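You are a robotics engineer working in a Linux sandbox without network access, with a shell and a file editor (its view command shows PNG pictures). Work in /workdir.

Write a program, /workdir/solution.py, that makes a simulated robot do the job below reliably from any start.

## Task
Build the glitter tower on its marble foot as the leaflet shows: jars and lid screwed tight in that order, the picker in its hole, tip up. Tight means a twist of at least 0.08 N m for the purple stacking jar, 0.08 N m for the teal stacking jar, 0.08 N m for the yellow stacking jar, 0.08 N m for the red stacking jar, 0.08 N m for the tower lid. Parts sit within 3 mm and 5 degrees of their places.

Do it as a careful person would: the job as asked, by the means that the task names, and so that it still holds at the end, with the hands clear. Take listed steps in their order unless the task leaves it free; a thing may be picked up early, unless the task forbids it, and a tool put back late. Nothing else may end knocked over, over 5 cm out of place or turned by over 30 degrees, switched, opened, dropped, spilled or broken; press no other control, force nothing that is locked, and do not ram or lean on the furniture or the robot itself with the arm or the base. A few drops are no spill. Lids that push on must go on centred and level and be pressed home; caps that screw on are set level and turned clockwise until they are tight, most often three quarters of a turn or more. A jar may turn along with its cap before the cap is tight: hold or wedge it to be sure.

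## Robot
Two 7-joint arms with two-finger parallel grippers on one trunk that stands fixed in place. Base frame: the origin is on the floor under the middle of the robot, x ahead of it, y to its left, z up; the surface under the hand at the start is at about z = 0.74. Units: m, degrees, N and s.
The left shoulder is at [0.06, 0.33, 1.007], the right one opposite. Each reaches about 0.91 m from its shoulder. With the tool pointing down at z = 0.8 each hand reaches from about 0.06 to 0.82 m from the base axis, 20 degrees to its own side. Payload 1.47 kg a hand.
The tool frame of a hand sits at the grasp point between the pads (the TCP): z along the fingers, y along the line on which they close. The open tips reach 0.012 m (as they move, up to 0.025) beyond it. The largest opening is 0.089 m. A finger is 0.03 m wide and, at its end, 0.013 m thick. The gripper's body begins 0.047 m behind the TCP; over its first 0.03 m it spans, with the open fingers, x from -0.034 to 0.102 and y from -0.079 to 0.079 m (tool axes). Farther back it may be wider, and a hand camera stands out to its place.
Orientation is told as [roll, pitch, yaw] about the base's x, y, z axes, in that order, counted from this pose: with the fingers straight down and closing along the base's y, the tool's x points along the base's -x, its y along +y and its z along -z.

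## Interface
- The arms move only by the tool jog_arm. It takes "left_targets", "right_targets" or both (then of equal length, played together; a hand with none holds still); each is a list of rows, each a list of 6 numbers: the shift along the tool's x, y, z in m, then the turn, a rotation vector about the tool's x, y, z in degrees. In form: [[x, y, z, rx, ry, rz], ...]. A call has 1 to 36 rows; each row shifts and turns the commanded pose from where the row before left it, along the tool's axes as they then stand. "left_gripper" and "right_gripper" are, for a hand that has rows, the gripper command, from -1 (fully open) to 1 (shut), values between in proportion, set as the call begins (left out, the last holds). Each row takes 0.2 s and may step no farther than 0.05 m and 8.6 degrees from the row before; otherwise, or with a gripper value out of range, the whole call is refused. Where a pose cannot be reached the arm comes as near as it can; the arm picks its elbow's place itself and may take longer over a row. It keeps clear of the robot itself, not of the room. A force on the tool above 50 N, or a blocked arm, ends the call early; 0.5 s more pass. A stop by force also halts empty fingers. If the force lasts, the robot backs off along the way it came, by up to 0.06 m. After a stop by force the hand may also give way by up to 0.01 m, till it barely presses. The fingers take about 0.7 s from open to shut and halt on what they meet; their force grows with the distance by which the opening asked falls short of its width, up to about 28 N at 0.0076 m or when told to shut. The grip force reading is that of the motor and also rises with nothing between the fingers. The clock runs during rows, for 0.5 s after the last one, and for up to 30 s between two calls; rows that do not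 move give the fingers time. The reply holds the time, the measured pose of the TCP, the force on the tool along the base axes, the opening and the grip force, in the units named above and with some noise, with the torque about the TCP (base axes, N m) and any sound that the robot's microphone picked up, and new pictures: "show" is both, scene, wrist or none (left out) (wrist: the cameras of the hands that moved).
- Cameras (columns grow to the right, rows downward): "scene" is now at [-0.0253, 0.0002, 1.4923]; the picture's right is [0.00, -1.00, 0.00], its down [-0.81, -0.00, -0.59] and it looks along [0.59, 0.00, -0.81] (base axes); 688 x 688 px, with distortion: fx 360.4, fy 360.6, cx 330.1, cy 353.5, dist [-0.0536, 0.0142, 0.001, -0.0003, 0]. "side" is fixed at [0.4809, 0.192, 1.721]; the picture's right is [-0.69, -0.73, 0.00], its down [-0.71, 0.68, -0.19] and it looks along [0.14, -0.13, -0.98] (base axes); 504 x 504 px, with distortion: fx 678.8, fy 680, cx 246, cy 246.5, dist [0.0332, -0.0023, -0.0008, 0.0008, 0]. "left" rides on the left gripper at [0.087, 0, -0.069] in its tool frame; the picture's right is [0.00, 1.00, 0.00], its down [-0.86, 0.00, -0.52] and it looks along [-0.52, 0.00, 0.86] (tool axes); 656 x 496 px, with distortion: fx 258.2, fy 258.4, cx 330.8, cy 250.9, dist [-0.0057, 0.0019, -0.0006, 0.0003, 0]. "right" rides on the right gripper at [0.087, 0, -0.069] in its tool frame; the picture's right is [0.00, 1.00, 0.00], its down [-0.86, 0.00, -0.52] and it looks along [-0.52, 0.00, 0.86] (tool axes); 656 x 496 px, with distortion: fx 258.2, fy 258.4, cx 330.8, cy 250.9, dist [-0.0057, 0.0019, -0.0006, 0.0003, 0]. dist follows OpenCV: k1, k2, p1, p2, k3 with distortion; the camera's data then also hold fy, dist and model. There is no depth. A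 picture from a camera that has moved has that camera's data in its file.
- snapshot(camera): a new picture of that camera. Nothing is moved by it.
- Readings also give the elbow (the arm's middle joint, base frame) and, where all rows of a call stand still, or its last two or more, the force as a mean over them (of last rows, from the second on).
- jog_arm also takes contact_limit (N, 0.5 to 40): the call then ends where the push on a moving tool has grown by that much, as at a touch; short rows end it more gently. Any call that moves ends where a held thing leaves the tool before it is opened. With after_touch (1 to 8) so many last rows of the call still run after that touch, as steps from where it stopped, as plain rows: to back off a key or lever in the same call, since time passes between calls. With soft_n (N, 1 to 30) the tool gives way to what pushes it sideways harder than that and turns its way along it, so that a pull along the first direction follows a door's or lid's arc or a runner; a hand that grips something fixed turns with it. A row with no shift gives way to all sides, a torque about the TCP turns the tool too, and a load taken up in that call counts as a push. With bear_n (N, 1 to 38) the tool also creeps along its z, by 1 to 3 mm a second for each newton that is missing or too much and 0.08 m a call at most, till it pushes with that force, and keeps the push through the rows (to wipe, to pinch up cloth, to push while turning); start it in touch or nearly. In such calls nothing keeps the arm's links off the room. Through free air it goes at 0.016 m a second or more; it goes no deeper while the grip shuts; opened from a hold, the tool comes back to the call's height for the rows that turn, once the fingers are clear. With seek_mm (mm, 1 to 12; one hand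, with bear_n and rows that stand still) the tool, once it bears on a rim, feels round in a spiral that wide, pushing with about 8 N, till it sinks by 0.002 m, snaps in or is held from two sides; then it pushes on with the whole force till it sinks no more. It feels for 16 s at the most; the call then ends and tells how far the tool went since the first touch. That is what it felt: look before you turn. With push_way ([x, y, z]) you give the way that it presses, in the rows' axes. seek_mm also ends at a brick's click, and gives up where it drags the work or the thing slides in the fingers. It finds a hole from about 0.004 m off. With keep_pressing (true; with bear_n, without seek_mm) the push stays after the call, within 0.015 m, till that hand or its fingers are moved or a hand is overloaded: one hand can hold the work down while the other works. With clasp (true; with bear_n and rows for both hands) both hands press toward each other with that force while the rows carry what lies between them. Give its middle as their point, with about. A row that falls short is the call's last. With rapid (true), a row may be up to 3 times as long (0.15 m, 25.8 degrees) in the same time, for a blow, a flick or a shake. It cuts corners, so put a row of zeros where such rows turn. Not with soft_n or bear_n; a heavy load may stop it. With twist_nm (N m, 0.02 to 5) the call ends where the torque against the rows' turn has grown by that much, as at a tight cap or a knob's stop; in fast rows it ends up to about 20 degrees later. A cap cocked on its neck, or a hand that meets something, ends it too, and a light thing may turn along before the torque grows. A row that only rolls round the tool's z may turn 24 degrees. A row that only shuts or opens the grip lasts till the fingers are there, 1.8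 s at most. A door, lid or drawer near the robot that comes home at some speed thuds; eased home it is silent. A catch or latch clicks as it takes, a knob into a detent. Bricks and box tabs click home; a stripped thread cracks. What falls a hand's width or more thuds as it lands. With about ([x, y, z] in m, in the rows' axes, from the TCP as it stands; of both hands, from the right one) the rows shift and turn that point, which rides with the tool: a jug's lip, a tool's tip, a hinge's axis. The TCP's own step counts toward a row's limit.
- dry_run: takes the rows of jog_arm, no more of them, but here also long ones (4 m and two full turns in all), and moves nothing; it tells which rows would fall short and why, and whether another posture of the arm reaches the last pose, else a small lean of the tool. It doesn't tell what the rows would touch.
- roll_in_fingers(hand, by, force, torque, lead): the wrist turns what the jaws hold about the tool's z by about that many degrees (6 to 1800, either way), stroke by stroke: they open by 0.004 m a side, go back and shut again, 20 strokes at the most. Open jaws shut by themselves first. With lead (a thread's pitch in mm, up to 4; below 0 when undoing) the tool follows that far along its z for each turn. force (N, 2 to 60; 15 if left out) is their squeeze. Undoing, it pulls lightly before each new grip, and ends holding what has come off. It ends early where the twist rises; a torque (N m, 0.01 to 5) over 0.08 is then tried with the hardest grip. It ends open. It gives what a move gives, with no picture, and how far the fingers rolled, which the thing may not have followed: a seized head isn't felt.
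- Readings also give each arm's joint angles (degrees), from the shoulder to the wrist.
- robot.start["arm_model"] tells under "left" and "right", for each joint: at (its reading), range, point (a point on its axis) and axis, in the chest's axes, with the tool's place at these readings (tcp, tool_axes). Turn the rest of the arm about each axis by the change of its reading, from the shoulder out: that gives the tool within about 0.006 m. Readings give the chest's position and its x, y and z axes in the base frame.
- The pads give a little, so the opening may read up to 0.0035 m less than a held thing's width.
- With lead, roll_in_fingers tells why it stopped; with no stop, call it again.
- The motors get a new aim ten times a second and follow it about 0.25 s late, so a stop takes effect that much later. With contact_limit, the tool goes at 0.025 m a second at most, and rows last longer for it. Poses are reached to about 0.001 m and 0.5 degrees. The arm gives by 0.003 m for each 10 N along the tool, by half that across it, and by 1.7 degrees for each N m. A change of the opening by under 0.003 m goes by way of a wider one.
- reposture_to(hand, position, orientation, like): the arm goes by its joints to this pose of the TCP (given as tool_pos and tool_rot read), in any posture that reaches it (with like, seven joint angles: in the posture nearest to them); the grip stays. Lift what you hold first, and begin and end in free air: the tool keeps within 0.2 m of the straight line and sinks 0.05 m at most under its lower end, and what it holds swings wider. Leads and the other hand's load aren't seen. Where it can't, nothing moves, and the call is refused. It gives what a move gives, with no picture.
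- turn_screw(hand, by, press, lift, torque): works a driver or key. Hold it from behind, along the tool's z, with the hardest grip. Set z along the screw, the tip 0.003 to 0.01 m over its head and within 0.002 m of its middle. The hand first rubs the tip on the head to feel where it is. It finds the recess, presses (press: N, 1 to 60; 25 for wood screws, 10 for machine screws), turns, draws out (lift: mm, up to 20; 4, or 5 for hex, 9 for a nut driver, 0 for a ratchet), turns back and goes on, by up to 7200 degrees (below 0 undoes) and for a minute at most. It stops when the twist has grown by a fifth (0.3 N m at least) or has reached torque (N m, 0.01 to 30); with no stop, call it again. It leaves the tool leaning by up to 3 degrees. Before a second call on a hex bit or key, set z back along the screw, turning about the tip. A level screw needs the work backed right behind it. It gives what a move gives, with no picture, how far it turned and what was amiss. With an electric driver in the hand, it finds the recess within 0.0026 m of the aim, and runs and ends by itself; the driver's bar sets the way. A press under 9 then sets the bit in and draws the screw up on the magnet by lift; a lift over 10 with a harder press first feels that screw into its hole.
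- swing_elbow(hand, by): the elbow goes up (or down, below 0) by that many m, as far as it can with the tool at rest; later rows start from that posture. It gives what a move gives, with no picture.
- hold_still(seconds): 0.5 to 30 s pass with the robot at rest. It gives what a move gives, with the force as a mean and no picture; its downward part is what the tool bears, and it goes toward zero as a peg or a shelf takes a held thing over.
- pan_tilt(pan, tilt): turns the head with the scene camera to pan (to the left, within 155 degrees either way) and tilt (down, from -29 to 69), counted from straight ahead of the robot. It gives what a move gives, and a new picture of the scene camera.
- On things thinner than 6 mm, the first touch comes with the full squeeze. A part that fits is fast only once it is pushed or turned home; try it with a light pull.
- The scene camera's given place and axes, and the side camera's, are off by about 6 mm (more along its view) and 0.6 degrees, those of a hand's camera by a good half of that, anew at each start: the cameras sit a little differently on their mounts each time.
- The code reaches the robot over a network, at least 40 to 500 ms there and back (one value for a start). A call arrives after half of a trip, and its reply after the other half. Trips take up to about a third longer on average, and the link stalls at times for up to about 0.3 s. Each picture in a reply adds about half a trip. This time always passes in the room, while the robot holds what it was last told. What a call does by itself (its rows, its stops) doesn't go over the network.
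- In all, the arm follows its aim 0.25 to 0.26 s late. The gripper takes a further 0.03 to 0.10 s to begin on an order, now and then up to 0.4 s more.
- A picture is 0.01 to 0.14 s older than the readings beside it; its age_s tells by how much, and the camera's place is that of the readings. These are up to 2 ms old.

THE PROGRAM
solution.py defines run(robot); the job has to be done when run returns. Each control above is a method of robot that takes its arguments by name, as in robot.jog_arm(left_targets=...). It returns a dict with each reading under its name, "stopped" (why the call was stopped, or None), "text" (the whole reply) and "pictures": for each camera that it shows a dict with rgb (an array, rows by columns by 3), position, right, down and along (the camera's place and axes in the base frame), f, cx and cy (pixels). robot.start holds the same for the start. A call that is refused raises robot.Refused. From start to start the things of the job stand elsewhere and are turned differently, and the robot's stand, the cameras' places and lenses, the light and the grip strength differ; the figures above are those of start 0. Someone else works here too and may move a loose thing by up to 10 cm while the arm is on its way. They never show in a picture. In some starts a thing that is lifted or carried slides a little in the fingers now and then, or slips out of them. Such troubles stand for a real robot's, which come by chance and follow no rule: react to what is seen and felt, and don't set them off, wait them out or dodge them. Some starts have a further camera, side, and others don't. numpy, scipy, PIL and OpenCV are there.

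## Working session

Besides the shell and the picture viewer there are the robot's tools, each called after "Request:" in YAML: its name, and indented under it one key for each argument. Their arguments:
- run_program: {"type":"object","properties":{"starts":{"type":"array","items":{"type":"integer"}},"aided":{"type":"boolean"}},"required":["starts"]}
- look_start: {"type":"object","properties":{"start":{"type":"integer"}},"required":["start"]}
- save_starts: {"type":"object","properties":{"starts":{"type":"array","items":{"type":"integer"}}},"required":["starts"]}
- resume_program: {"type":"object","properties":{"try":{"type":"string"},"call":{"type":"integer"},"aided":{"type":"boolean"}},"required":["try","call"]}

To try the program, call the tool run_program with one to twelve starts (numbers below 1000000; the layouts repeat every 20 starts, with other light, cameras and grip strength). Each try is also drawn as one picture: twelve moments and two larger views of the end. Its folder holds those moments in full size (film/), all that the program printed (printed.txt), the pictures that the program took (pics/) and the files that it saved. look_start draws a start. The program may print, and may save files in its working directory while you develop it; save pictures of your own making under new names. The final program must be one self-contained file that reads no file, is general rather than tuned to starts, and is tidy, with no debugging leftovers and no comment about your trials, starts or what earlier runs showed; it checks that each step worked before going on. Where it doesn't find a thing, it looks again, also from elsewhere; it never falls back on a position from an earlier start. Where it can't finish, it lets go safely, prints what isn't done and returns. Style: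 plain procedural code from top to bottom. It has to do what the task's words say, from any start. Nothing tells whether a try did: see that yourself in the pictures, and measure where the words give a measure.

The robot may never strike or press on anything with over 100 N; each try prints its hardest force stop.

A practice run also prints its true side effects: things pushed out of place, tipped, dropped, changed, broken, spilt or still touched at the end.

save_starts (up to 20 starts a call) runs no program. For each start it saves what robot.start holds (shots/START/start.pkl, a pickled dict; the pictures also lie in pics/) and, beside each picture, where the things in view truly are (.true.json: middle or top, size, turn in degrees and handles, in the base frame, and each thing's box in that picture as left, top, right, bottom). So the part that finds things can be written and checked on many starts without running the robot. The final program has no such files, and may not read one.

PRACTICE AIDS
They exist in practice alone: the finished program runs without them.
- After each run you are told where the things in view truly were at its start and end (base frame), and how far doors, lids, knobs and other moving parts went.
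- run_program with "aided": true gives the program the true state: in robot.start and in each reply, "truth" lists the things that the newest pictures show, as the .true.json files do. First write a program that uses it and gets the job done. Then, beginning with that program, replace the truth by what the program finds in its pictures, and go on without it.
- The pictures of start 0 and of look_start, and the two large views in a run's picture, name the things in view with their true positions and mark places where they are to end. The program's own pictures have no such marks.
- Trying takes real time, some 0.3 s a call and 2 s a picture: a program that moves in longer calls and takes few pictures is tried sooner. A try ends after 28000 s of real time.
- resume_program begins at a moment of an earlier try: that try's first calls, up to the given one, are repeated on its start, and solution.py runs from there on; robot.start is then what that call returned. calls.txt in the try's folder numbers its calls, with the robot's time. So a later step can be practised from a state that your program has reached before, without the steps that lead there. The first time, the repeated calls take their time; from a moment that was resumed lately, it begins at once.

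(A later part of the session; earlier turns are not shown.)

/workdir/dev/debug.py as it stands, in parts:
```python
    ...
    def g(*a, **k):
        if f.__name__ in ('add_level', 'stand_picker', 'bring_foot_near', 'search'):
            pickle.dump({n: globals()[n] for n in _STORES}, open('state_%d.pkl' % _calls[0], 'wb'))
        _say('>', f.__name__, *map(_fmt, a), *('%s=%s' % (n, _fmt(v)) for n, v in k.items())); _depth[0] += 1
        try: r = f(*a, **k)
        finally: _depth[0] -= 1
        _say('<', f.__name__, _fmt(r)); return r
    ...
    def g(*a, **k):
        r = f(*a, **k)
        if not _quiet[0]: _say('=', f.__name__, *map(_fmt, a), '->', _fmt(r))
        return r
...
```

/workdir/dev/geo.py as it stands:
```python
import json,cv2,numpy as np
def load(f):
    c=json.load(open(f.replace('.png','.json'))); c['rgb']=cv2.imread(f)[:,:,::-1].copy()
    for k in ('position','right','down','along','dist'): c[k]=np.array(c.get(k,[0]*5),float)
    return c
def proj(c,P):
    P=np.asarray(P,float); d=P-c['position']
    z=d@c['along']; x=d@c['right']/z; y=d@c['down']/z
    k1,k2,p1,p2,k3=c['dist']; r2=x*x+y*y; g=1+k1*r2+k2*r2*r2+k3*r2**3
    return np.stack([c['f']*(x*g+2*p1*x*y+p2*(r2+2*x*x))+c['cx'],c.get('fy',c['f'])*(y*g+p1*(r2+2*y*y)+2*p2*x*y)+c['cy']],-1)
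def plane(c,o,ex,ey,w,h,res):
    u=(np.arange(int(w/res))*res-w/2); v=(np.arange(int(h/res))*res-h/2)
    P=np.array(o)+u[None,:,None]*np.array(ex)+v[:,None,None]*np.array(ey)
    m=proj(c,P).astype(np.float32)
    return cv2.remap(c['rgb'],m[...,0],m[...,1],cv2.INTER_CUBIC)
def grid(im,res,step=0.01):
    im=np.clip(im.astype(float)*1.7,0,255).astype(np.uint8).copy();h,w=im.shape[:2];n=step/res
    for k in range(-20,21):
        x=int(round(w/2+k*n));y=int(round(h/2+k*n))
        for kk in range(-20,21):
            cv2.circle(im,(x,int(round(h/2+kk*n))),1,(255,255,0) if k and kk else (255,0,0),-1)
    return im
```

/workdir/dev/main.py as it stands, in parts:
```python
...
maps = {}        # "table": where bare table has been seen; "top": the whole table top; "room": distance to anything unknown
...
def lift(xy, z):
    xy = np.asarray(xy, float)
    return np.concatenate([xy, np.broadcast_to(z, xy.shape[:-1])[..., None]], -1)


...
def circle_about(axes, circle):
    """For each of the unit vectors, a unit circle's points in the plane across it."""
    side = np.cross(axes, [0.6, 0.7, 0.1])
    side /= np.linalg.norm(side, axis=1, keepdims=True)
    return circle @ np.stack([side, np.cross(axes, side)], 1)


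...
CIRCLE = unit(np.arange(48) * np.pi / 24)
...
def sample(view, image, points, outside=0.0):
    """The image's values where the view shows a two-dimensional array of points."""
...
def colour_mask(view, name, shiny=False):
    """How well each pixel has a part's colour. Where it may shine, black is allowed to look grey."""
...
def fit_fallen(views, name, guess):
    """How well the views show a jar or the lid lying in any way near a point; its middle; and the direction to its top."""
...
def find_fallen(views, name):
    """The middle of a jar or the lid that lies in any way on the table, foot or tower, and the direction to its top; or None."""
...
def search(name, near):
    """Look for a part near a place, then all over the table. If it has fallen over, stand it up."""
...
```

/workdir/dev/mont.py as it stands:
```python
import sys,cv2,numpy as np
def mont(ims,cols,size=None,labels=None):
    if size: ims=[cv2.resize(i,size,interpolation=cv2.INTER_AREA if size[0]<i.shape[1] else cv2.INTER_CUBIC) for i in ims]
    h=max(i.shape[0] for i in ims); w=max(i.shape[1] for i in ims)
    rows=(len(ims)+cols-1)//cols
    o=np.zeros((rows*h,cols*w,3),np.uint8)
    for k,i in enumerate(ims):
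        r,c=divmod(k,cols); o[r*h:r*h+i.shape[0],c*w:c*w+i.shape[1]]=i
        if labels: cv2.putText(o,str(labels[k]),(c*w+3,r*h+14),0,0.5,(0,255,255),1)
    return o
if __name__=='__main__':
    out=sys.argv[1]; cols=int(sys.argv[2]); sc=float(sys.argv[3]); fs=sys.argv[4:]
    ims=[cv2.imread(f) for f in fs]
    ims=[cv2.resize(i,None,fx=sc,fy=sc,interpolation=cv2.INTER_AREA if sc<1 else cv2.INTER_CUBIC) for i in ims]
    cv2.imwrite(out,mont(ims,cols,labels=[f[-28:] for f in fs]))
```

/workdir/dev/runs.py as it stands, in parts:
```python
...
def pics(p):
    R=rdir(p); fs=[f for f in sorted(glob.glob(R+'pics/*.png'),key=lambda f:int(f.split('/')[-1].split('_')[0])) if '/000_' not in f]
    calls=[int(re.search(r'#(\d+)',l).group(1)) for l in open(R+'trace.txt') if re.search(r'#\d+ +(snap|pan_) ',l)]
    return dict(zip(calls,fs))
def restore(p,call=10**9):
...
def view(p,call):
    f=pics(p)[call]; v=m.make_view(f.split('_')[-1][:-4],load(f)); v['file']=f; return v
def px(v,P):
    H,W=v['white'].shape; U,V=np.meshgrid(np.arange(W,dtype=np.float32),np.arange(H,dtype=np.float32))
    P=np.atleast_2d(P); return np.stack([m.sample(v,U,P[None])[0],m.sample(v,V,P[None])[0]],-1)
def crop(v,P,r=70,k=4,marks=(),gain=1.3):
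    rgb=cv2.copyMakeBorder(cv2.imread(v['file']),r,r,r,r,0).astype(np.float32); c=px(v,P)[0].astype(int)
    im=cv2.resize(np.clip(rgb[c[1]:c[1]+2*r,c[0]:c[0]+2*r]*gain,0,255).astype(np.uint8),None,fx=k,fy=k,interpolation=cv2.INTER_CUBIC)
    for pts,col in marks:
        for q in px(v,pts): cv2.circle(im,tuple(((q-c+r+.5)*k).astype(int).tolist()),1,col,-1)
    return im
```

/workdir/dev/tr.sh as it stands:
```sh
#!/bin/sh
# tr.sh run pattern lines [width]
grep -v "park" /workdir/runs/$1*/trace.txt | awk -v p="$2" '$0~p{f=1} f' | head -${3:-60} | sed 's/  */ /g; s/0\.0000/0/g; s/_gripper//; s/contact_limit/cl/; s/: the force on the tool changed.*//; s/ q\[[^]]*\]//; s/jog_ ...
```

Request:
run_program:
  starts: [0,2,7,8,9,10,6,12,14,15,16,17]
  aided: true

```text
start 0: the program ran to its end; ended at 648 s after 408 calls; force stops 0; side effects: none; picture: runs/025_start0/film.png
truly, at the start (base frame, m): marble foot middle [0.586, 0.036, 0.751], turned 107.0 degrees; black stacking jar middle [0.666, -0.049, 0.756], turned 24.0 degrees; gem picker middle [0.56, -0.111, 0.758], turned -147.0 degrees; purple stacking jar middle [0.574, 0.21, 0.756], turned -135.0 degrees; teal stacking jar middle [0.463, -0.042, 0.756], turned -117.0 degrees; yellow stacking jar middle [0.672, 0.194, 0.756], turned -79.0 degrees; red stacking jar middle [0.409, 0.018, 0.756], turned -154.0 degrees; tower lid middle [0.825, 0.184, 0.747], turned 106.0 degrees; picker rest middle [0.555, -0.103, 0.749], turned -147.0 degrees; light switch rocker middle [0.66, -0.519, 1.193], turned to 7.0 degrees (shut -7.0, open 7.0)
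truly, at the end (base frame, m): marble foot middle [0.587, 0.036, 0.751], turned 108.0 degrees; black stacking jar middle [0.593, 0.016, 0.769], turned -65.0 degrees; gem picker middle [0.591, -0.017, 0.766], turned 111.0 degrees; purple stacking jar middle [0.593, 0.016, 0.795], turned 117.0 degrees; teal stacking jar middle [0.593, 0.016, 0.821], turned 178.0 degrees; yellow stacking jar middle [0.593, 0.016, 0.848], turned -163.0 degrees; red stacking jar middle [0.593, 0.016, 0.874], turned 159.0 degrees; tower lid middle [0.593, 0.016, 0.891], turned 15.0 degrees
truly, parts that move: light switch rocker turns from -7 (shut) to 7 (open) degrees: 7 at the start, 7 to 7 on the way, 7 at the end
Not done: picker not in place, because the picker can't be reached.
cpu 1114 70 built 6

start 2: the program ran to its end; ended at 621 s after 340 calls; force stops 0; side effects: none; picture: runs/025_start2/film.png
truly, at the start (base frame, m): marble foot middle [0.583, -0.011, 0.751], turned -171.0 degrees; black stacking jar middle [0.405, 0.012, 0.756], turned -11.0 degrees; gem picker middle [0.436, -0.172, 0.758], turned -143.0 degrees; purple stacking jar middle [0.645, 0.106, 0.756], turned -44.0 degrees; teal stacking jar middle [0.565, -0.168, 0.756], turned 34.0 degrees; yellow stacking jar middle [0.518, 0.146, 0.756], turned 74.0 degrees; red stacking jar middle [0.651, -0.138, 0.756], turned -95.0 degrees; tower lid middle [0.708, 0.147, 0.747], turned -173.0 degrees; picker rest middle [0.43, -0.164, 0.749], turned -143.0 degrees
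truly, at the end (base frame, m): marble foot middle [0.584, -0.011, 0.751], turned -171.0 degrees; black stacking jar middle [0.604, -0.009, 0.769], turned 106.0 degrees; gem picker middle [0.542, -0.018, 0.802], turned -171.0 degrees; purple stacking jar middle [0.604, -0.009, 0.795], turned -13.0 degrees; teal stacking jar middle [0.604, -0.009, 0.821], turned 112.0 degrees; yellow stacking jar middle [0.604, -0.009, 0.848], turned 135.0 degrees; red stacking jar middle [0.604, -0.009, 0.874], turned -168.0 degrees; tower lid middle [0.604, -0.009, 0.891], turned 118.0 degrees
Done: the tower is screwed together and the picker stands in its hole.
cpu 1016 41 built 6

start 7: the program ran to its end; ended at 580 s after 350 calls; force stops 0; side effects: none; picture: runs/025_start7/film.png
truly, at the start (base frame, m): marble foot middle [0.657, 0.129, 0.751], turned 0.0 degrees; black stacking jar middle [0.644, -0.046, 0.756], turned -151.0 degrees; gem picker middle [0.463, -0.074, 0.758], turned -126.0 degrees; purple stacking jar middle [0.67, 0.28, 0.756], turned 119.0 degrees; teal stacking jar middle [0.477, 0.12, 0.756], turned 24.0 degrees; yellow stacking jar middle [0.535, 0.214, 0.756], turned -52.0 degrees; red stacking jar middle [0.695, 0.015, 0.756], turned -129.0 degrees; tower lid middle [0.765, 0.25, 0.747], turned -7.0 degrees; picker rest middle [0.456, -0.069, 0.749], turned -126.0 degrees
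truly, at the end (base frame, m): marble foot middle [0.658, 0.129, 0.751], turned 0.0 degrees; black stacking jar middle [0.638, 0.129, 0.769], turned 136.0 degrees; gem picker middle [0.7, 0.129, 0.802], turned 0.0 degrees; purple stacking jar middle [0.638, 0.129, 0.795], turned 16.0 degrees; teal stacking jar middle [0.638, 0.129, 0.821], turned -48.0 degrees; yellow stacking jar middle [0.638, 0.129, 0.848], turned -139.0 degrees; red stacking jar middle [0.638, 0.129, 0.874], turned 148.0 degrees; tower lid middle [0.638, 0.129, 0.891], turned -122.0 degrees
Done: the tower is screwed together and the picker stands in its hole.
cpu 998 47 built 6

start 8: the program ran to its end; ended at 310 s after 126 calls; force stops 0; side effects: none; picture: runs/025_start8/film.png
truly, at the start (base frame, m): marble foot middle [0.523, 0.085, 0.751], turned 128.0 degrees; black stacking jar middle [0.657, 0.19, 0.756], turned 51.0 degrees; gem picker middle [0.504, -0.094, 0.758], turned -152.0 degrees; purple stacking jar middle [0.675, 0.106, 0.756], turned -46.0 degrees; teal stacking jar middle [0.419, -0.132, 0.756], turned -177.0 degrees; yellow stacking jar middle [0.706, 0.28, 0.756], turned -146.0 degrees; red stacking jar middle [0.758, 0.172, 0.756], turned -114.0 degrees; tower lid middle [0.649, 0.015, 0.747], turned -124.0 degrees; picker rest middle [0.5, -0.086, 0.749], turned -152.0 degrees; glitter tower leaflet middle [0.777, -0.188, 0.873], turned -121.0 degrees
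truly, at the end (base frame, m): marble foot middle [0.523, 0.085, 0.751], turned 128.0 degrees; black stacking jar middle [0.588, 0.222, 0.76], turned 66.0 degrees; gem picker middle [0.504, -0.094, 0.758], turned -152.0 degrees; purple stacking jar middle [0.675, 0.106, 0.756], turned -46.0 degrees; teal stacking jar middle [0.419, -0.132, 0.756], turned -177.0 degrees; yellow stacking jar middle [0.706, 0.28, 0.756], turned -146.0 degrees; red stacking jar middle [0.758, 0.172, 0.756], turned -114.0 degrees; tower lid middle [0.649, 0.015, 0.747], turned -124.0 degrees
Not done: black, purple, teal, yellow, red, lid, picker not in place, because the black part was not found standing.
cpu 487 90 built 0

start 9: the program ran to its end; ended at 987 s after 540 calls; force stops 0; side effects: none; picture: runs/025_start9/film.png
truly, at the start (base frame, m): marble foot middle [0.59, 0.069, 0.751], turned -20.0 degrees; black stacking jar middle [0.709, -0.04, 0.756], turned -50.0 degrees; gem picker middle [0.538, -0.083, 0.758], turned -96.0 degrees; purple stacking jar middle [0.411, 0.009, 0.756], turned 176.0 degrees; teal stacking jar middle [0.664, 0.165, 0.756], turned -61.0 degrees; yellow stacking jar middle [0.695, -0.144, 0.756], turned -25.0 degrees; red stacking jar middle [0.736, 0.116, 0.756], turned -26.0 degrees; tower lid middle [0.782, 0.006, 0.747], turned 22.0 degrees; picker rest middle [0.528, -0.082, 0.749], turned -96.0 degrees
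truly, at the end (base frame, m): marble foot middle [0.591, 0.069, 0.751], turned -20.0 degrees; black stacking jar middle [0.572, 0.075, 0.769], turned -72.0 degrees; gem picker middle [0.631, 0.054, 0.802], turned -20.0 degrees; purple stacking jar middle [0.572, 0.075, 0.795], turned 107.0 degrees; teal stacking jar middle [0.572, 0.075, 0.821], turned 37.0 degrees; yellow stacking jar middle [0.572, 0.075, 0.848], turned -84.0 degrees; red stacking jar middle [0.572, 0.075, 0.874], turned -96.0 degrees; tower lid middle [0.572, 0.075, 0.891], turned -37.0 degrees
Done: the tower is screwed together and the picker stands in its hole.
cpu 1524 114 built 6

start 10: the program ran to its end; ended at 398 s after 206 calls; force stops 0; side effects: none; picture: runs/025_start10/film.png
truly, at the start (base frame, m): marble foot middle [0.683, 0.142, 0.751], turned -57.0 degrees; black stacking jar middle [0.505, 0.151, 0.756], turned 120.0 degrees; gem picker middle [0.581, 0.028, 0.758], turned -168.0 degrees; purple stacking jar middle [0.819, 0.264, 0.756], turned -176.0 degrees; teal stacking jar middle [0.761, 0.21, 0.756], turned 67.0 degrees; yellow stacking jar middle [0.704, 0.397, 0.756], turned -49.0 degrees; red stacking jar middle [0.62, 0.29, 0.756], turned 111.0 degrees; tower lid middle [0.716, 0.273, 0.747], turned -138.0 degrees; picker rest middle [0.579, 0.037, 0.749], turned -168.0 degrees
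truly, at the end (base frame, m): marble foot middle [0.683, 0.142, 0.751], turned -57.0 degrees; black stacking jar middle [0.505, 0.151, 0.756], turned 120.0 degrees; gem picker middle [0.581, 0.028, 0.758], turned -168.0 degrees; purple stacking jar middle [0.819, 0.264, 0.756], turned -176.0 degrees; teal stacking jar middle [0.761, 0.21, 0.756], turned 67.0 degrees; yellow stacking jar middle [0.704, 0.397, 0.756], turned -49.0 degrees; red stacking jar middle [0.714, 0.288, 0.756], turned 118.0 degrees; tower lid middle [0.561, 0.221, 0.747], turned 133.0 degrees
truly, parts that move: light switch rocker turns from -7 (shut) to 7 (open) degrees: 7 at the start, 7 to 7 on the way, 7 at the end
Not done: black, purple, teal, yellow, red, lid, picker not in place, because the red part was not found standing.
cpu 624 57 built 0

start 6: the program ran to its end; ended at 697 s after 346 calls; force stops 0; side effects: none; picture: runs/025_start6/film.png
truly, at the start (base frame, m): marble foot middle [0.632, 0.073, 0.751], turned 110.0 degrees; black stacking jar middle [0.671, -0.054, 0.756], turned -149.0 degrees; gem picker middle [0.548, -0.123, 0.758], turned -116.0 degrees; purple stacking jar middle [0.512, 0.012, 0.756], turned 101.0 degrees; teal stacking jar middle [0.442, 0.05, 0.756], turned 154.0 degrees; yellow stacking jar middle [0.818, 0.195, 0.756], turned -79.0 degrees; red stacking jar middle [0.727, 0.17, 0.756], turned -124.0 degrees; tower lid middle [0.795, 0.119, 0.747], turned -57.0 degrees; picker rest middle [0.539, -0.119, 0.749], turned -116.0 degrees; glitter tower leaflet middle [0.813, -0.138, 0.873], turned -135.0 degrees
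truly, at the end (base frame, m): marble foot middle [0.632, 0.073, 0.751], turned 110.0 degrees; black stacking jar middle [0.639, 0.053, 0.769], turned 146.0 degrees; gem picker middle [0.618, 0.112, 0.802], turned 109.0 degrees; purple stacking jar middle [0.639, 0.053, 0.795], turned 28.0 degrees; teal stacking jar middle [0.639, 0.053, 0.821], turned 84.0 degrees; yellow stacking jar middle [0.639, 0.053, 0.848], turned 172.0 degrees; red stacking jar middle [0.639, 0.053, 0.874], turned 140.0 degrees; tower lid middle [0.639, 0.053, 0.891], turned -129.0 degrees
Done: the tower is screwed together and the picker stands in its hole.
cpu 1093 46 built 6

start 12: the program ran to its end; ended at 629 s after 352 calls; force stops 0; side effects: none; picture: runs/025_start12/film.png
truly, at the start (base frame, m): marble foot middle [0.659, 0.269, 0.751], turned 163.0 degrees; black stacking jar middle [0.708, 0.114, 0.756], turned 130.0 degrees; gem picker middle [0.595, -0.075, 0.758], turned -135.0 degrees; purple stacking jar middle [0.769, 0.018, 0.756], turned -25.0 degrees; teal stacking jar middle [0.579, -0.177, 0.756], turned 86.0 degrees; yellow stacking jar middle [0.562, 0.197, 0.756], turned 62.0 degrees; red stacking jar middle [0.502, 0.055, 0.756], turned 31.0 degrees; tower lid middle [0.87, 0.19, 0.747], turned -30.0 degrees; picker rest middle [0.588, -0.068, 0.749], turned -135.0 degrees; light switch rocker middle [0.695, -0.483, 1.193], turned to 7.0 degrees (shut -7.0, open 7.0)
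truly, at the end (base frame, m): marble foot middle [0.659, 0.269, 0.751], turned 163.0 degrees; black stacking jar middle [0.679, 0.263, 0.769], turned 118.0 degrees; gem picker middle [0.619, 0.281, 0.802], turned 140.0 degrees; purple stacking jar middle [0.679, 0.263, 0.795], turned -78.0 degrees; teal stacking jar middle [0.679, 0.263, 0.821], turned 93.0 degrees; yellow stacking jar middle [0.679, 0.263, 0.848], turned 70.0 degrees; red stacking jar middle [0.679, 0.263, 0.874], turned 8.0 degrees; tower lid middle [0.679, 0.263, 0.891], turned -96.0 degrees
truly, parts that move: light switch rocker turns from -7 (shut) to 7 (open) degrees: 7 at the start, 7 to 7 on the way, 7 at the end
Done: the tower is screwed together and the picker stands in its hole.
cpu 1078 50 built 6

start 14: the program ran to its end; ended at 598 s after 340 calls; force stops 0; side effects: none; picture: runs/025_start14/film.png
truly, at the start (base frame, m): marble foot middle [0.578, 0.118, 0.751], turned -47.0 degrees; black stacking jar middle [0.649, -0.09, 0.756], turned -53.0 degrees; gem picker middle [0.491, -0.106, 0.758], turned -170.0 degrees; purple stacking jar middle [0.709, 0.13, 0.756], turned 20.0 degrees; teal stacking jar middle [0.477, 0.098, 0.756], turned -151.0 degrees; yellow stacking jar middle [0.667, 0.026, 0.756], turned -27.0 degrees; red stacking jar middle [0.773, 0.216, 0.756], turned 123.0 degrees; tower lid middle [0.686, 0.229, 0.747], turned -117.0 degrees; picker rest middle [0.489, -0.097, 0.749], turned -170.0 degrees
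truly, at the end (base frame, m): marble foot middle [0.579, 0.117, 0.751], turned -47.0 degrees; black stacking jar middle [0.566, 0.132, 0.769], turned -104.0 degrees; gem picker middle [0.607, 0.087, 0.802], turned -47.0 degrees; purple stacking jar middle [0.566, 0.132, 0.795], turned -60.0 degrees; teal stacking jar middle [0.566, 0.132, 0.821], turned -124.0 degrees; yellow stacking jar middle [0.566, 0.132, 0.848], turned -88.0 degrees; red stacking jar middle [0.566, 0.132, 0.874], turned 52.0 degrees; tower lid middle [0.566, 0.132, 0.891], turned 180.0 degrees
Done: the tower is screwed together and the picker stands in its hole.
cpu 1042 44 built 6

start 15: the program ran to its end; ended at 538 s after 306 calls; force stops 0; side effects: gt red on the floor; picture: runs/025_start15/film.png
truly, at the start (base frame, m): marble foot middle [0.673, 0.186, 0.751], turned -120.0 degrees; black stacking jar middle [0.673, -0.072, 0.756], turned -55.0 degrees; gem picker middle [0.512, 0.046, 0.758], turned -107.0 degrees; purple stacking jar middle [0.761, 0.064, 0.756], turned -109.0 degrees; teal stacking jar middle [0.597, 0.248, 0.756], turned 40.0 degrees; yellow stacking jar middle [0.719, 0.335, 0.756], turned -153.0 degrees; red stacking jar middle [0.505, -0.139, 0.756], turned 99.0 degrees; tower lid middle [0.875, 0.198, 0.747], turned -92.0 degrees; picker rest middle [0.503, 0.049, 0.749], turned -107.0 degrees; glitter tower leaflet middle [0.867, -0.123, 0.873], turned -127.0 degrees
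truly, at the end (base frame, m): marble foot middle [0.674, 0.186, 0.751], turned -120.0 degrees; black stacking jar middle [0.685, 0.203, 0.769], turned -45.0 degrees; gem picker middle [0.512, 0.046, 0.758], turned -107.0 degrees; purple stacking jar middle [0.685, 0.203, 0.795], turned -161.0 degrees; teal stacking jar middle [0.685, 0.203, 0.821], turned -148.0 degrees; yellow stacking jar middle [0.685, 0.203, 0.848], turned 146.0 degrees; red stacking jar middle [0.51, -0.131, 0.02], turned 133.0 degrees; tower lid middle [0.545, 0.124, 0.747], turned -103.0 degrees
truly, parts that move: light switch rocker turns from -7 (shut) to 7 (open) degrees: 7 at the start, 7 to 7 on the way, 7 at the end
Not done: red, lid, picker not in place, because the red part was not found standing.
cpu 902 67 built 4

start 16: the program ran to its end; ended at 707 s after 342 calls; force stops 0; side effects: none; picture: runs/025_start16/film.png
truly, at the start (base frame, m): marble foot middle [0.671, 0.08, 0.751], turned 152.0 degrees; black stacking jar middle [0.519, -0.075, 0.756], turned -87.0 degrees; gem picker middle [0.496, -0.204, 0.758], turned -162.0 degrees; purple stacking jar middle [0.463, 0.043, 0.756], turned -119.0 degrees; teal stacking jar middle [0.382, -0.186, 0.756], turned -34.0 degrees; yellow stacking jar middle [0.78, 0.005, 0.756], turned 51.0 degrees; red stacking jar middle [0.634, -0.064, 0.756], turned -64.0 degrees; tower lid middle [0.829, 0.109, 0.747], turned -142.0 degrees; picker rest middle [0.493, -0.195, 0.749], turned -162.0 degrees
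truly, at the end (base frame, m): marble foot middle [0.671, 0.08, 0.751], turned 151.0 degrees; black stacking jar middle [0.689, 0.07, 0.769], turned -144.0 degrees; gem picker middle [0.634, 0.099, 0.802], turned 122.0 degrees; purple stacking jar middle [0.689, 0.07, 0.795], turned 128.0 degrees; teal stacking jar middle [0.689, 0.07, 0.821], turned -119.0 degrees; yellow stacking jar middle [0.689, 0.07, 0.848], turned -66.0 degrees; red stacking jar middle [0.689, 0.07, 0.874], turned -161.0 degrees; tower lid middle [0.689, 0.07, 0.891], turned 111.0 degrees
Done: the tower is screwed together and the picker stands in its hole.
cpu 1091 41 built 6

start 17: the program ran to its end; ended at 605 s after 361 calls; force stops 0; side effects: none; picture: runs/025_start17/film.png
truly, at the start (base frame, m): marble foot middle [0.578, 0.028, 0.751], turned 110.0 degrees; black stacking jar middle [0.648, -0.193, 0.756], turned -42.0 degrees; gem picker middle [0.552, -0.175, 0.758], turned -141.0 degrees; purple stacking jar middle [0.64, -0.096, 0.756], turned -42.0 degrees; teal stacking jar middle [0.701, 0.107, 0.756], turned -100.0 degrees; yellow stacking jar middle [0.479, -0.089, 0.756], turned 136.0 degrees; red stacking jar middle [0.534, -0.249, 0.756], turned 125.0 degrees; tower lid middle [0.818, 0.035, 0.747], turned -147.0 degrees; picker rest middle [0.546, -0.167, 0.749], turned -141.0 degrees
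truly, at the end (base frame, m): marble foot middle [0.579, 0.028, 0.751], turned 110.0 degrees; black stacking jar middle [0.585, 0.009, 0.769], turned -127.0 degrees; gem picker middle [0.565, 0.068, 0.802], turned 109.0 degrees; purple stacking jar middle [0.585, 0.009, 0.795], turned 179.0 degrees; teal stacking jar middle [0.585, 0.009, 0.821], turned 175.0 degrees; yellow stacking jar middle [0.585, 0.009, 0.848], turned 83.0 degrees; red stacking jar middle [0.585, 0.009, 0.874], turned 143.0 degrees; tower lid middle [0.585, 0.009, 0.891], turned 149.0 degrees
Done: the tower is screwed together and the picker stands in its hole.
cpu 1053 50 built 6
```

```bash
cd /workdir; grep "FLIP\|find_fallen\|> tumble\|TRUE black\|> put_down" runs/025_start8/trace.txt | cut -c1-130 | sed 's/({..},{..},{..})//'| head -14; grep "FLIP\|find_fallen\|> tumble\|TRUE red\|TRUE tower lid\|> put_down" runs/025_start10/trace.txt | cut -c1-130 | sed 's/({..},{..},{..})//'| head -34; sh dev/tr.sh 025_start15 "> bring_near red" 24 190 | sed 's/^[^:]*txt://'
```

```text
  16.1 #6      TRUE black stacking jar [0.657, 0.19, 0.756] 0 51.0
  77.7 #33 FLIP black 1
  77.7 #33 > tumble black [0.6577 0.1894 0.7560] [0.9734 -0.2290 0.0000]
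  87.7 #36   > put_down left 60
 102.4 #42 FLIPPED black 1
 121.2 #47      TRUE black stacking jar [0.588, 0.222, 0.76] 90 66.0
 130.8 #53   = find_fallen  black -> None
 149.3 #61   = find_fallen  black -> ([0.5908 0.2218 0.7604],[0.8968 -0.4382 0.0613])
 170.4 #70   = find_fallen  black -> None
 192.3 #80   = find_fallen  black -> None
 215.0 #89   = find_fallen  black -> None
 234.2 #97   = find_fallen  black -> ([0.5882 0.2200 0.7602],[-0.9371 0.3461 0.0455])
 254.3 #106   = find_fallen  black -> None
 274.4 #114   = find_fallen  black -> ([0.5885 0.2228 0.7601],[0.9177 -0.3954 0.0389])
  15.6 #7      TRUE red stacking jar [0.62, 0.29, 0.756] 0 111.0
  15.6 #7      TRUE tower lid [0.716, 0.273, 0.747] 0 -138.0
  66.3 #34 FLIP lid 1
  66.3 #34 > tumble lid [0.7160 0.2726 0.7470] [0.9962 -0.0871 0.0000]
  78.1 #40   > put_down left 60
  91.9 #47 FLIPPED lid 1
 100.5 #51      TRUE tower lid [0.533, 0.235, 0.747] 180 -50.0
 111.4 #59   = find_fallen  lid -> ([0.5334 0.2340 0.7465],[0.0000 0.0000 -1.0000])
 111.4 #59   > tumble lid [0.5334 0.2340 0.7465] [0.0000 0.0000 -1.0000]
 127.9 #64     > put_down left 60
 157.2 #74      TRUE tower lid [0.56, 0.222, 0.76] 90 54.0
 171.9 #81   = find_fallen  lid -> ([0.5600 0.2224 0.7595],[0.7772 -0.6292 0.0071])
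 171.9 #81   > tumble lid [0.5600 0.2224 0.7595] [0.7772 -0.6292 0.0071]
 185.0 #86     > put_down left 60
 218.2 #97      TRUE tower lid [0.561, 0.221, 0.747] 0 133.0
 234.4 #109 FLIP red 1
 234.4 #109 > tumble red [0.6200 0.2893 0.7560] [0.9974 -0.0725 0.0000]
 245.8 #114   > put_down left 60
 259.8 #120 FLIPPED red 1
 267.6 #124      TRUE red stacking jar [0.716, 0.262, 0.76] 90 78.0
 276.7 #132   = find_fallen  red -> ([0.7174 0.2611 0.7596],[0.9743 -0.2252 -0.0065])
 276.7 #132   > tumble red [0.7174 0.2611 0.7596] [0.9743 -0.2252 -0.0065]
 289.0 #137     > put_down left 60
 310.2 #146      TRUE red stacking jar [0.714, 0.288, 0.756] 180 118.0
 317.6 #152   = find_fallen  red -> None
 330.9 #161   = find_fallen  red -> ([0.7146 0.2879 0.7559],[0.0158 0.0090 -0.9998])
 342.8 #169   = find_fallen  red -> None
 353.7 #177   = find_fallen  red -> None
 367.7 #186   = find_fallen  red -> None
 378.2 #195   = find_fallen  red -> None
 392.4 #204   = find_fallen  red -> None
```

```bash
cd /workdir/dev; cat > t22.py <<'E'
from runs import *
def snaps(p,c): 
    k=sorted(x for x in pics(p) if x<=c); return k[-3:]
rows=[]
for p,name,call,P in [('025_start8','black',53,(.588,.222,.76)),('025_start10','red',132,(.716,.262,.76)),('025_start10','red',152,(.714,.288,.756)),('025_start10','red',169,(.714,.288,.756))]:
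    restore(p,call); ims=[]; V=[view(p,c) for c in snaps(p,call)]
    s,mid,ax=m.fit_fallen(V,name,np.array(P)); print(p,call,round(s,2),mid.round(4),ax.round(2))
    _f=m.fit_fallen; log=[]
    def f(*a): r=_f(*a); log.append((a[2][:2].round(3).tolist(),round(float(r[0]),2))); return r
    m.fit_fallen=f; r=m.find_fallen(V,name); m.fit_fallen=_f; print('  ',log)
    for v in V:
        q=px(v,np.array(P))[0].astype(int); r=32
        rad=m.circle_about(ax[None],m.CIRCLE[::2])[0]
        marks=[(mid+.02*rad-.008*ax,(255,0,0)),(mid+.017*rad+.016*ax,(0,255,255))]
        ims.append(cv2.resize(crop(v,np.array(P),r,3,marks),(160,160),interpolation=cv2.INTER_AREA))
        M=np.dstack([0*v['green'],v['green']*120,m.colour_mask(v,name)*255]).astype(np.uint8)
        M=cv2.copyMakeBorder(M,r,r,r,r,0)[q[1]:q[1]+2*r,q[0]:q[0]+2*r]
        ims.append(cv2.resize(M,(160,160),interpolation=cv2.INTER_NEAREST))
    rows.append(np.hstack(ims))
cv2.imwrite('../v/a.png',np.vstack(rows))
E
python3 t22.py; grep -n "red" ../runs/025_start15/trace.txt | grep "> \|TRUE" | head -12 | cut -c1-140
```

```text
025_start8 53 0.48 [0.5899 0.2227 0.76  ] [ 0.9  -0.43  0.03]
   [([0.765, 0.175], 0.21), ([0.815, 0.165], 0.21), ([0.44, 0.045], 0.23), ([0.88, 0.35], 0.24), ([0.48, 0.085], 0.4)]
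025_start10 132 0.73 [0.7173 0.2611 0.7597] [ 0.98 -0.22 -0.01]
   [([0.72, 0.26], 0.73)]
025_start10 152 0.25 [0.7142 0.2864 0.7564] [ 0.01  0.04 -1.  ]
   [([0.705, 0.285], 0.25)]
025_start10 169 0.27 [0.7142 0.2864 0.7569] [ 0.07  0.01 -1.  ]
   [([0.705, 0.285], 0.27)]
21:  15.4 #6      TRUE red stacking jar [0.505, -0.139, 0.756] 0 99.0
123:  43.0 #29   = fit_round {..} red [0.5040 -0.1400] 0.7400 -> [0.5045 -0.1391 -0.0000]
124:  43.0 #29   = fit_round {..} red [0.5040 -0.1380] 0.7400 -> [0.5044 -0.1388 -0.0000]
125:  43.0 #29   = fit_round {..} red [0.5040 -0.1380] 0.7400 -> [0.5041 -0.1390 -0.0000]
126:  43.0 #29   = fit_round {..} red [0.5040 -0.1400] 0.7400 -> [0.5043 -0.1391 0.0000]
127:  43.0 #29   = fit_round {..} red [0.5040 -0.1400] 0.7400 -> [0.5046 -0.1391 -0.0000]
128:  43.0 #29   = fit_round {..} red [0.5040 -0.1400] 0.7400 -> [0.5045 -0.1392 -0.0000]
129:  43.0 #29   = fit_round {..} red [0.5040 -0.1400] 0.7400 -> [0.5049 -0.1388 0.0000]
130:  43.0 #29   = fit_round {..} red [0.5060 -0.1400] 0.7400 -> [0.5045 -0.1392 0.0000]
131:  43.0 #29   = fit_round {..} red [0.5060 -0.1380] 0.7400 -> [0.5048 -0.1391 -0.0000]
238: 124.2 #65 = grasp_pose left red (0) 4 -> ([0.5028 -0.1392 0.7690 0.0000 0.0000 128],0.0382)
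624: 429.6 #243 > add_level red
```

View /workdir/v/a.png

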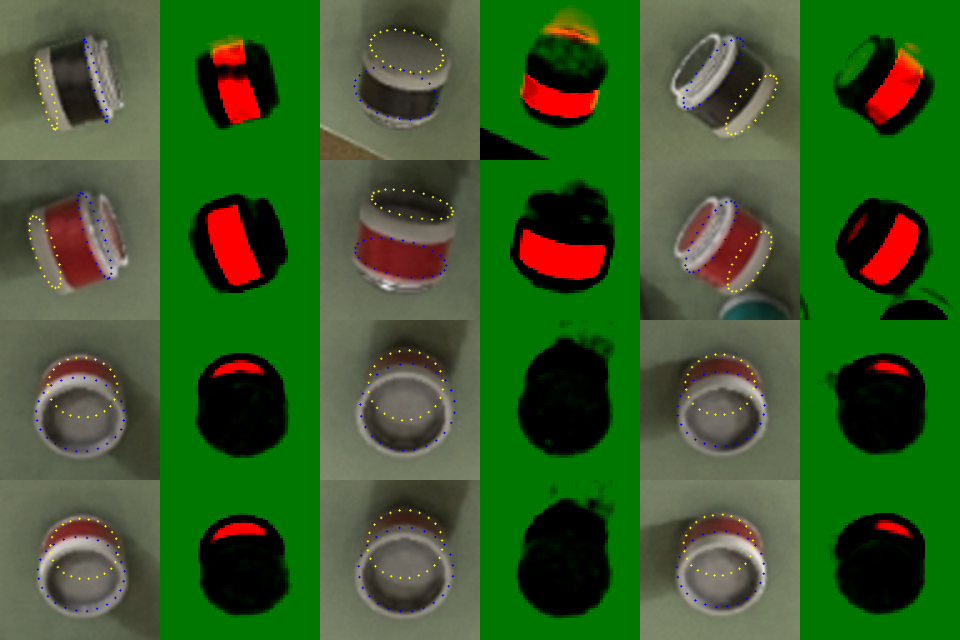

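```bash
cd /workdir/dev; cat > t23.py <<'E'
from runs import *
def snaps(p,c): 
    k=sorted(x for x in pics(p) if x<=c); return k[-3:]
p,name,call='025_start8','black',53
restore(p,call); V=[view(p,c) for c in snaps(p,call)]
cells=m.lift(m.MAP,.76)
solid=np.min([m.sample(v,1-v['green'],cells,1.0) for v in V],0)
own=[m.sample(v,m.colour_mask(v,name)*(1-v['green']),cells) for v in V]
a=np.dstack([m.maps['top']*120,solid*200,np.median(own,0)*255]).astype(np.uint8)[::-1,::-1]
b=np.dstack(own)*255
cv2.imwrite('../v/a.png',cv2.resize(np.hstack([a,b.astype(np.uint8)[::-1,::-1]]),None,fx=2,fy=2))
E
python3 t23.py; sh tr.sh 025_start15 "> add_level red" 22 190 | sed 's/^[^:]*txt://'
```

```text
 429.6 #243 > add_level red
 429.6 #243 = grasp_pose left red (0) 4 -> ([0.5038 -0.1393 0.7690 0 0 128],0.0868)
 429.6 #243 > take left red [0.5038 -0.1393 0.7690 0 0 128]
 429.6 #244 l n7 [0.6844,0.2013,0.9342] r[-0.3,0.1,163.2] F[0.7,-0.4,0.6] w0.058 g0.1 
 432.2 #245 l n13 [0.5028,-0.1398,0.9177] r[0.0,-0.3,128.4] F[-1.2,-0.5,-0.1] w0.058 g0.0 {'left': -0.3}
 435.5 #246 l n4 [0.5026,-0.1392,0.8132] r[0.0,-0.3,128.4] F[0.2,-0.1,0.1] w0.058 g0.1 
 437.1 #247 snap {'camera': 'left'}
 437.1 #247 = observe lid[0.5448 0.1268 0] red[0.5047 -0.1387 -0]
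 437.1 #248 l n1 [0.505,-0.1384,0.8042] r[0.0,-0.3,128.4] F[0.1,0.5,-0.1] w0.058 g0.0 
 438.9 #249 snap {'camera': 'left'}
 438.9 #249 = fit_round {..} red [0.5047 -0.1387 0.7690 0 0 128] 0.7400 -> [0.5044 -0.1390 0]
 438.9 #250 l n9 [0.5046,-0.1392,0.7703] r[0.3,0.1,128.5] F[0.8,0.6,0.6] w0.058 g0.0 {'cl': 6}
 441.8 #251 l n3 [0.5041,-0.14,0.77] r[0.3,0.1,128.4] F[-0.8,0.3,1.6] w0.0396 g27.7 {'left': 1.0}
 443.5 #251 < take [-0.0007 -0 0.0300]
 443.5 #251 > set_on red [-0.0007 -0 0.0300]
 443.5 #252 snap {'camera': 'left'}
 443.5 #252 TRUE red stacking jar [0.504, -0.14, 0.756] 0 99.0
 443.5 #253 l n5 [0.504,-0.1388,0.9193] r[0.3,0.1,128.4] F[0.2,0.6,0.2] w0.0396 g27.4 
 445.6 #254 l n7 [0.5053,-0.139,0.9192] r[0.3,-0.3,-120.2] F[-0.1,-0.3,0.3] w0.0001 g22.5 !! heard: thud, thud, thud, thud stopped in row 7 (left hand): the held thing left the tool; the com
 447.7 #254 < set_on False
 447.7 #254 > start_where_it_fell red
 447.7 #254 < start_where_it_fell False
```

View /workdir/v/a.png

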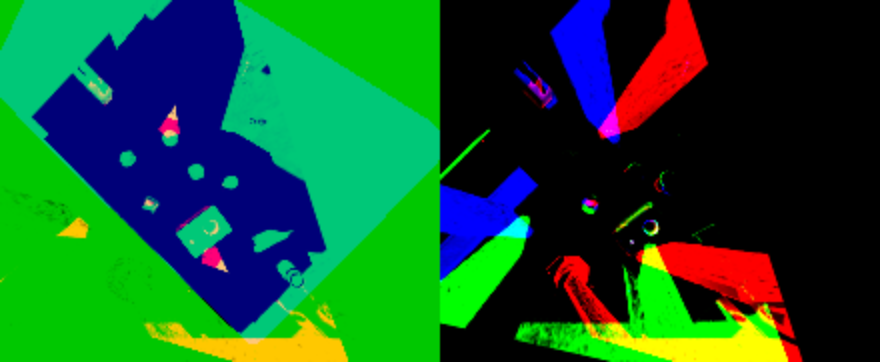

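```bash
cd /workdir; cat > dev/slips.py <<'E'
import re,sys,glob
n=0;N={}
for p in sys.argv[1:]:
  for f in sorted(glob.glob('/workdir/runs/'+p+'/trace.txt')):
    run=f.split('/')[-2]; w={'l':0,'r':0}; t0={}; ctx=''; n+=1; prev={}
    for l in open(f):
        c=re.search(r'> (set_on|screw_down|put_down|hand_over|insert_picker|bring_near|tumble) ?([a-z]*)',l)
        if c: ctx=c.group(1)+' '+c.group(2); N[c.group(1)]=N.get(c.group(1),0)+1
        b=re.search(r'([\d.]+) #(\d+) +(jog_|repo) ([lr]) n\d+ (\[.*?\]) r(\[.*?\]).* w([\d.-]+) g([\d.-]+)',l)
        if not b: continue
        h=b.group(4); W,g=float(b.group(7)),float(b.group(8)); t=float(b.group(1))
        if "_gripper': 1.0" in l and W>0.004: t0[h]=t
        if w[h] and W<0.004 and '_gripper' not in l: print(run,'#'+b.group(2),ctx,'after %.0fs'%(t-t0.get(h,0)),prev[h],'->',b.group(5),b.group(3),l.count('thud'))
        w[h]=W>0.004 and g>5; prev[h]=b.group(5)
print(n,N)
E
python3 dev/slips.py '01[2-9]_*' '02[045]_*'
```

```text
017_start1 #38 bring_near yellow after 3s [0.8318,0.2128,0.8507] -> [0.7094,0.1342,0.8496] jog_ 0
020_start1 #144 set_on yellow after 4s [0.7115,0.1395,0.8931] -> [0.7114,0.1395,0.8928] jog_ 1
020_start3 #54 set_on black after 3s [0.731,0.2142,0.8489] -> [0.6052,0.0499,0.8497] jog_ 0
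020_start3 #139 set_on purple after 6s [0.7425,0.334,0.8496] -> [0.5866,0.0418,0.862] jog_ 0
020_start6 #163 set_on yellow after 4s [0.733,0.2625,0.8908] -> [0.7341,0.264,0.8916] jog_ 1
020_start6 #179 set_on yellow after 5s [0.7347,0.2628,0.8924] -> [0.734,0.2642,0.8926] jog_ 1
020_start7 #128 set_on yellow after 3s [0.5358,0.2147,0.8917] -> [0.5357,0.2138,0.8917] jog_ 1
024_start1 #41 put_down left after 5s [0.8039,0.3115,0.8502] -> [0.7139,0.3948,0.8503] jog_ 0
024_start12 #90 set_on black after 9s [0.6794,0.266,0.8149] -> [0.6751,0.2623,0.8225] jog_ 0
024_start5 #230 set_on red after 6s [0.6001,-0.0734,0.919] -> [0.6798,0.2078,0.9402] jog_ 1
024_start6 #56 put_down left after 6s [0.818,0.1945,0.8493] -> [0.7152,0.259,0.8519] jog_ 0
025_start15 #254 set_on red after 4s [0.504,-0.1388,0.9193] -> [0.5053,-0.139,0.9192] jog_ 4
42 {'bring_near': 79, 'set_on': 195, 'screw_down': 131, 'put_down': 119, 'hand_over': 21, 'insert_picker': 21, 'tumble': 24}
```

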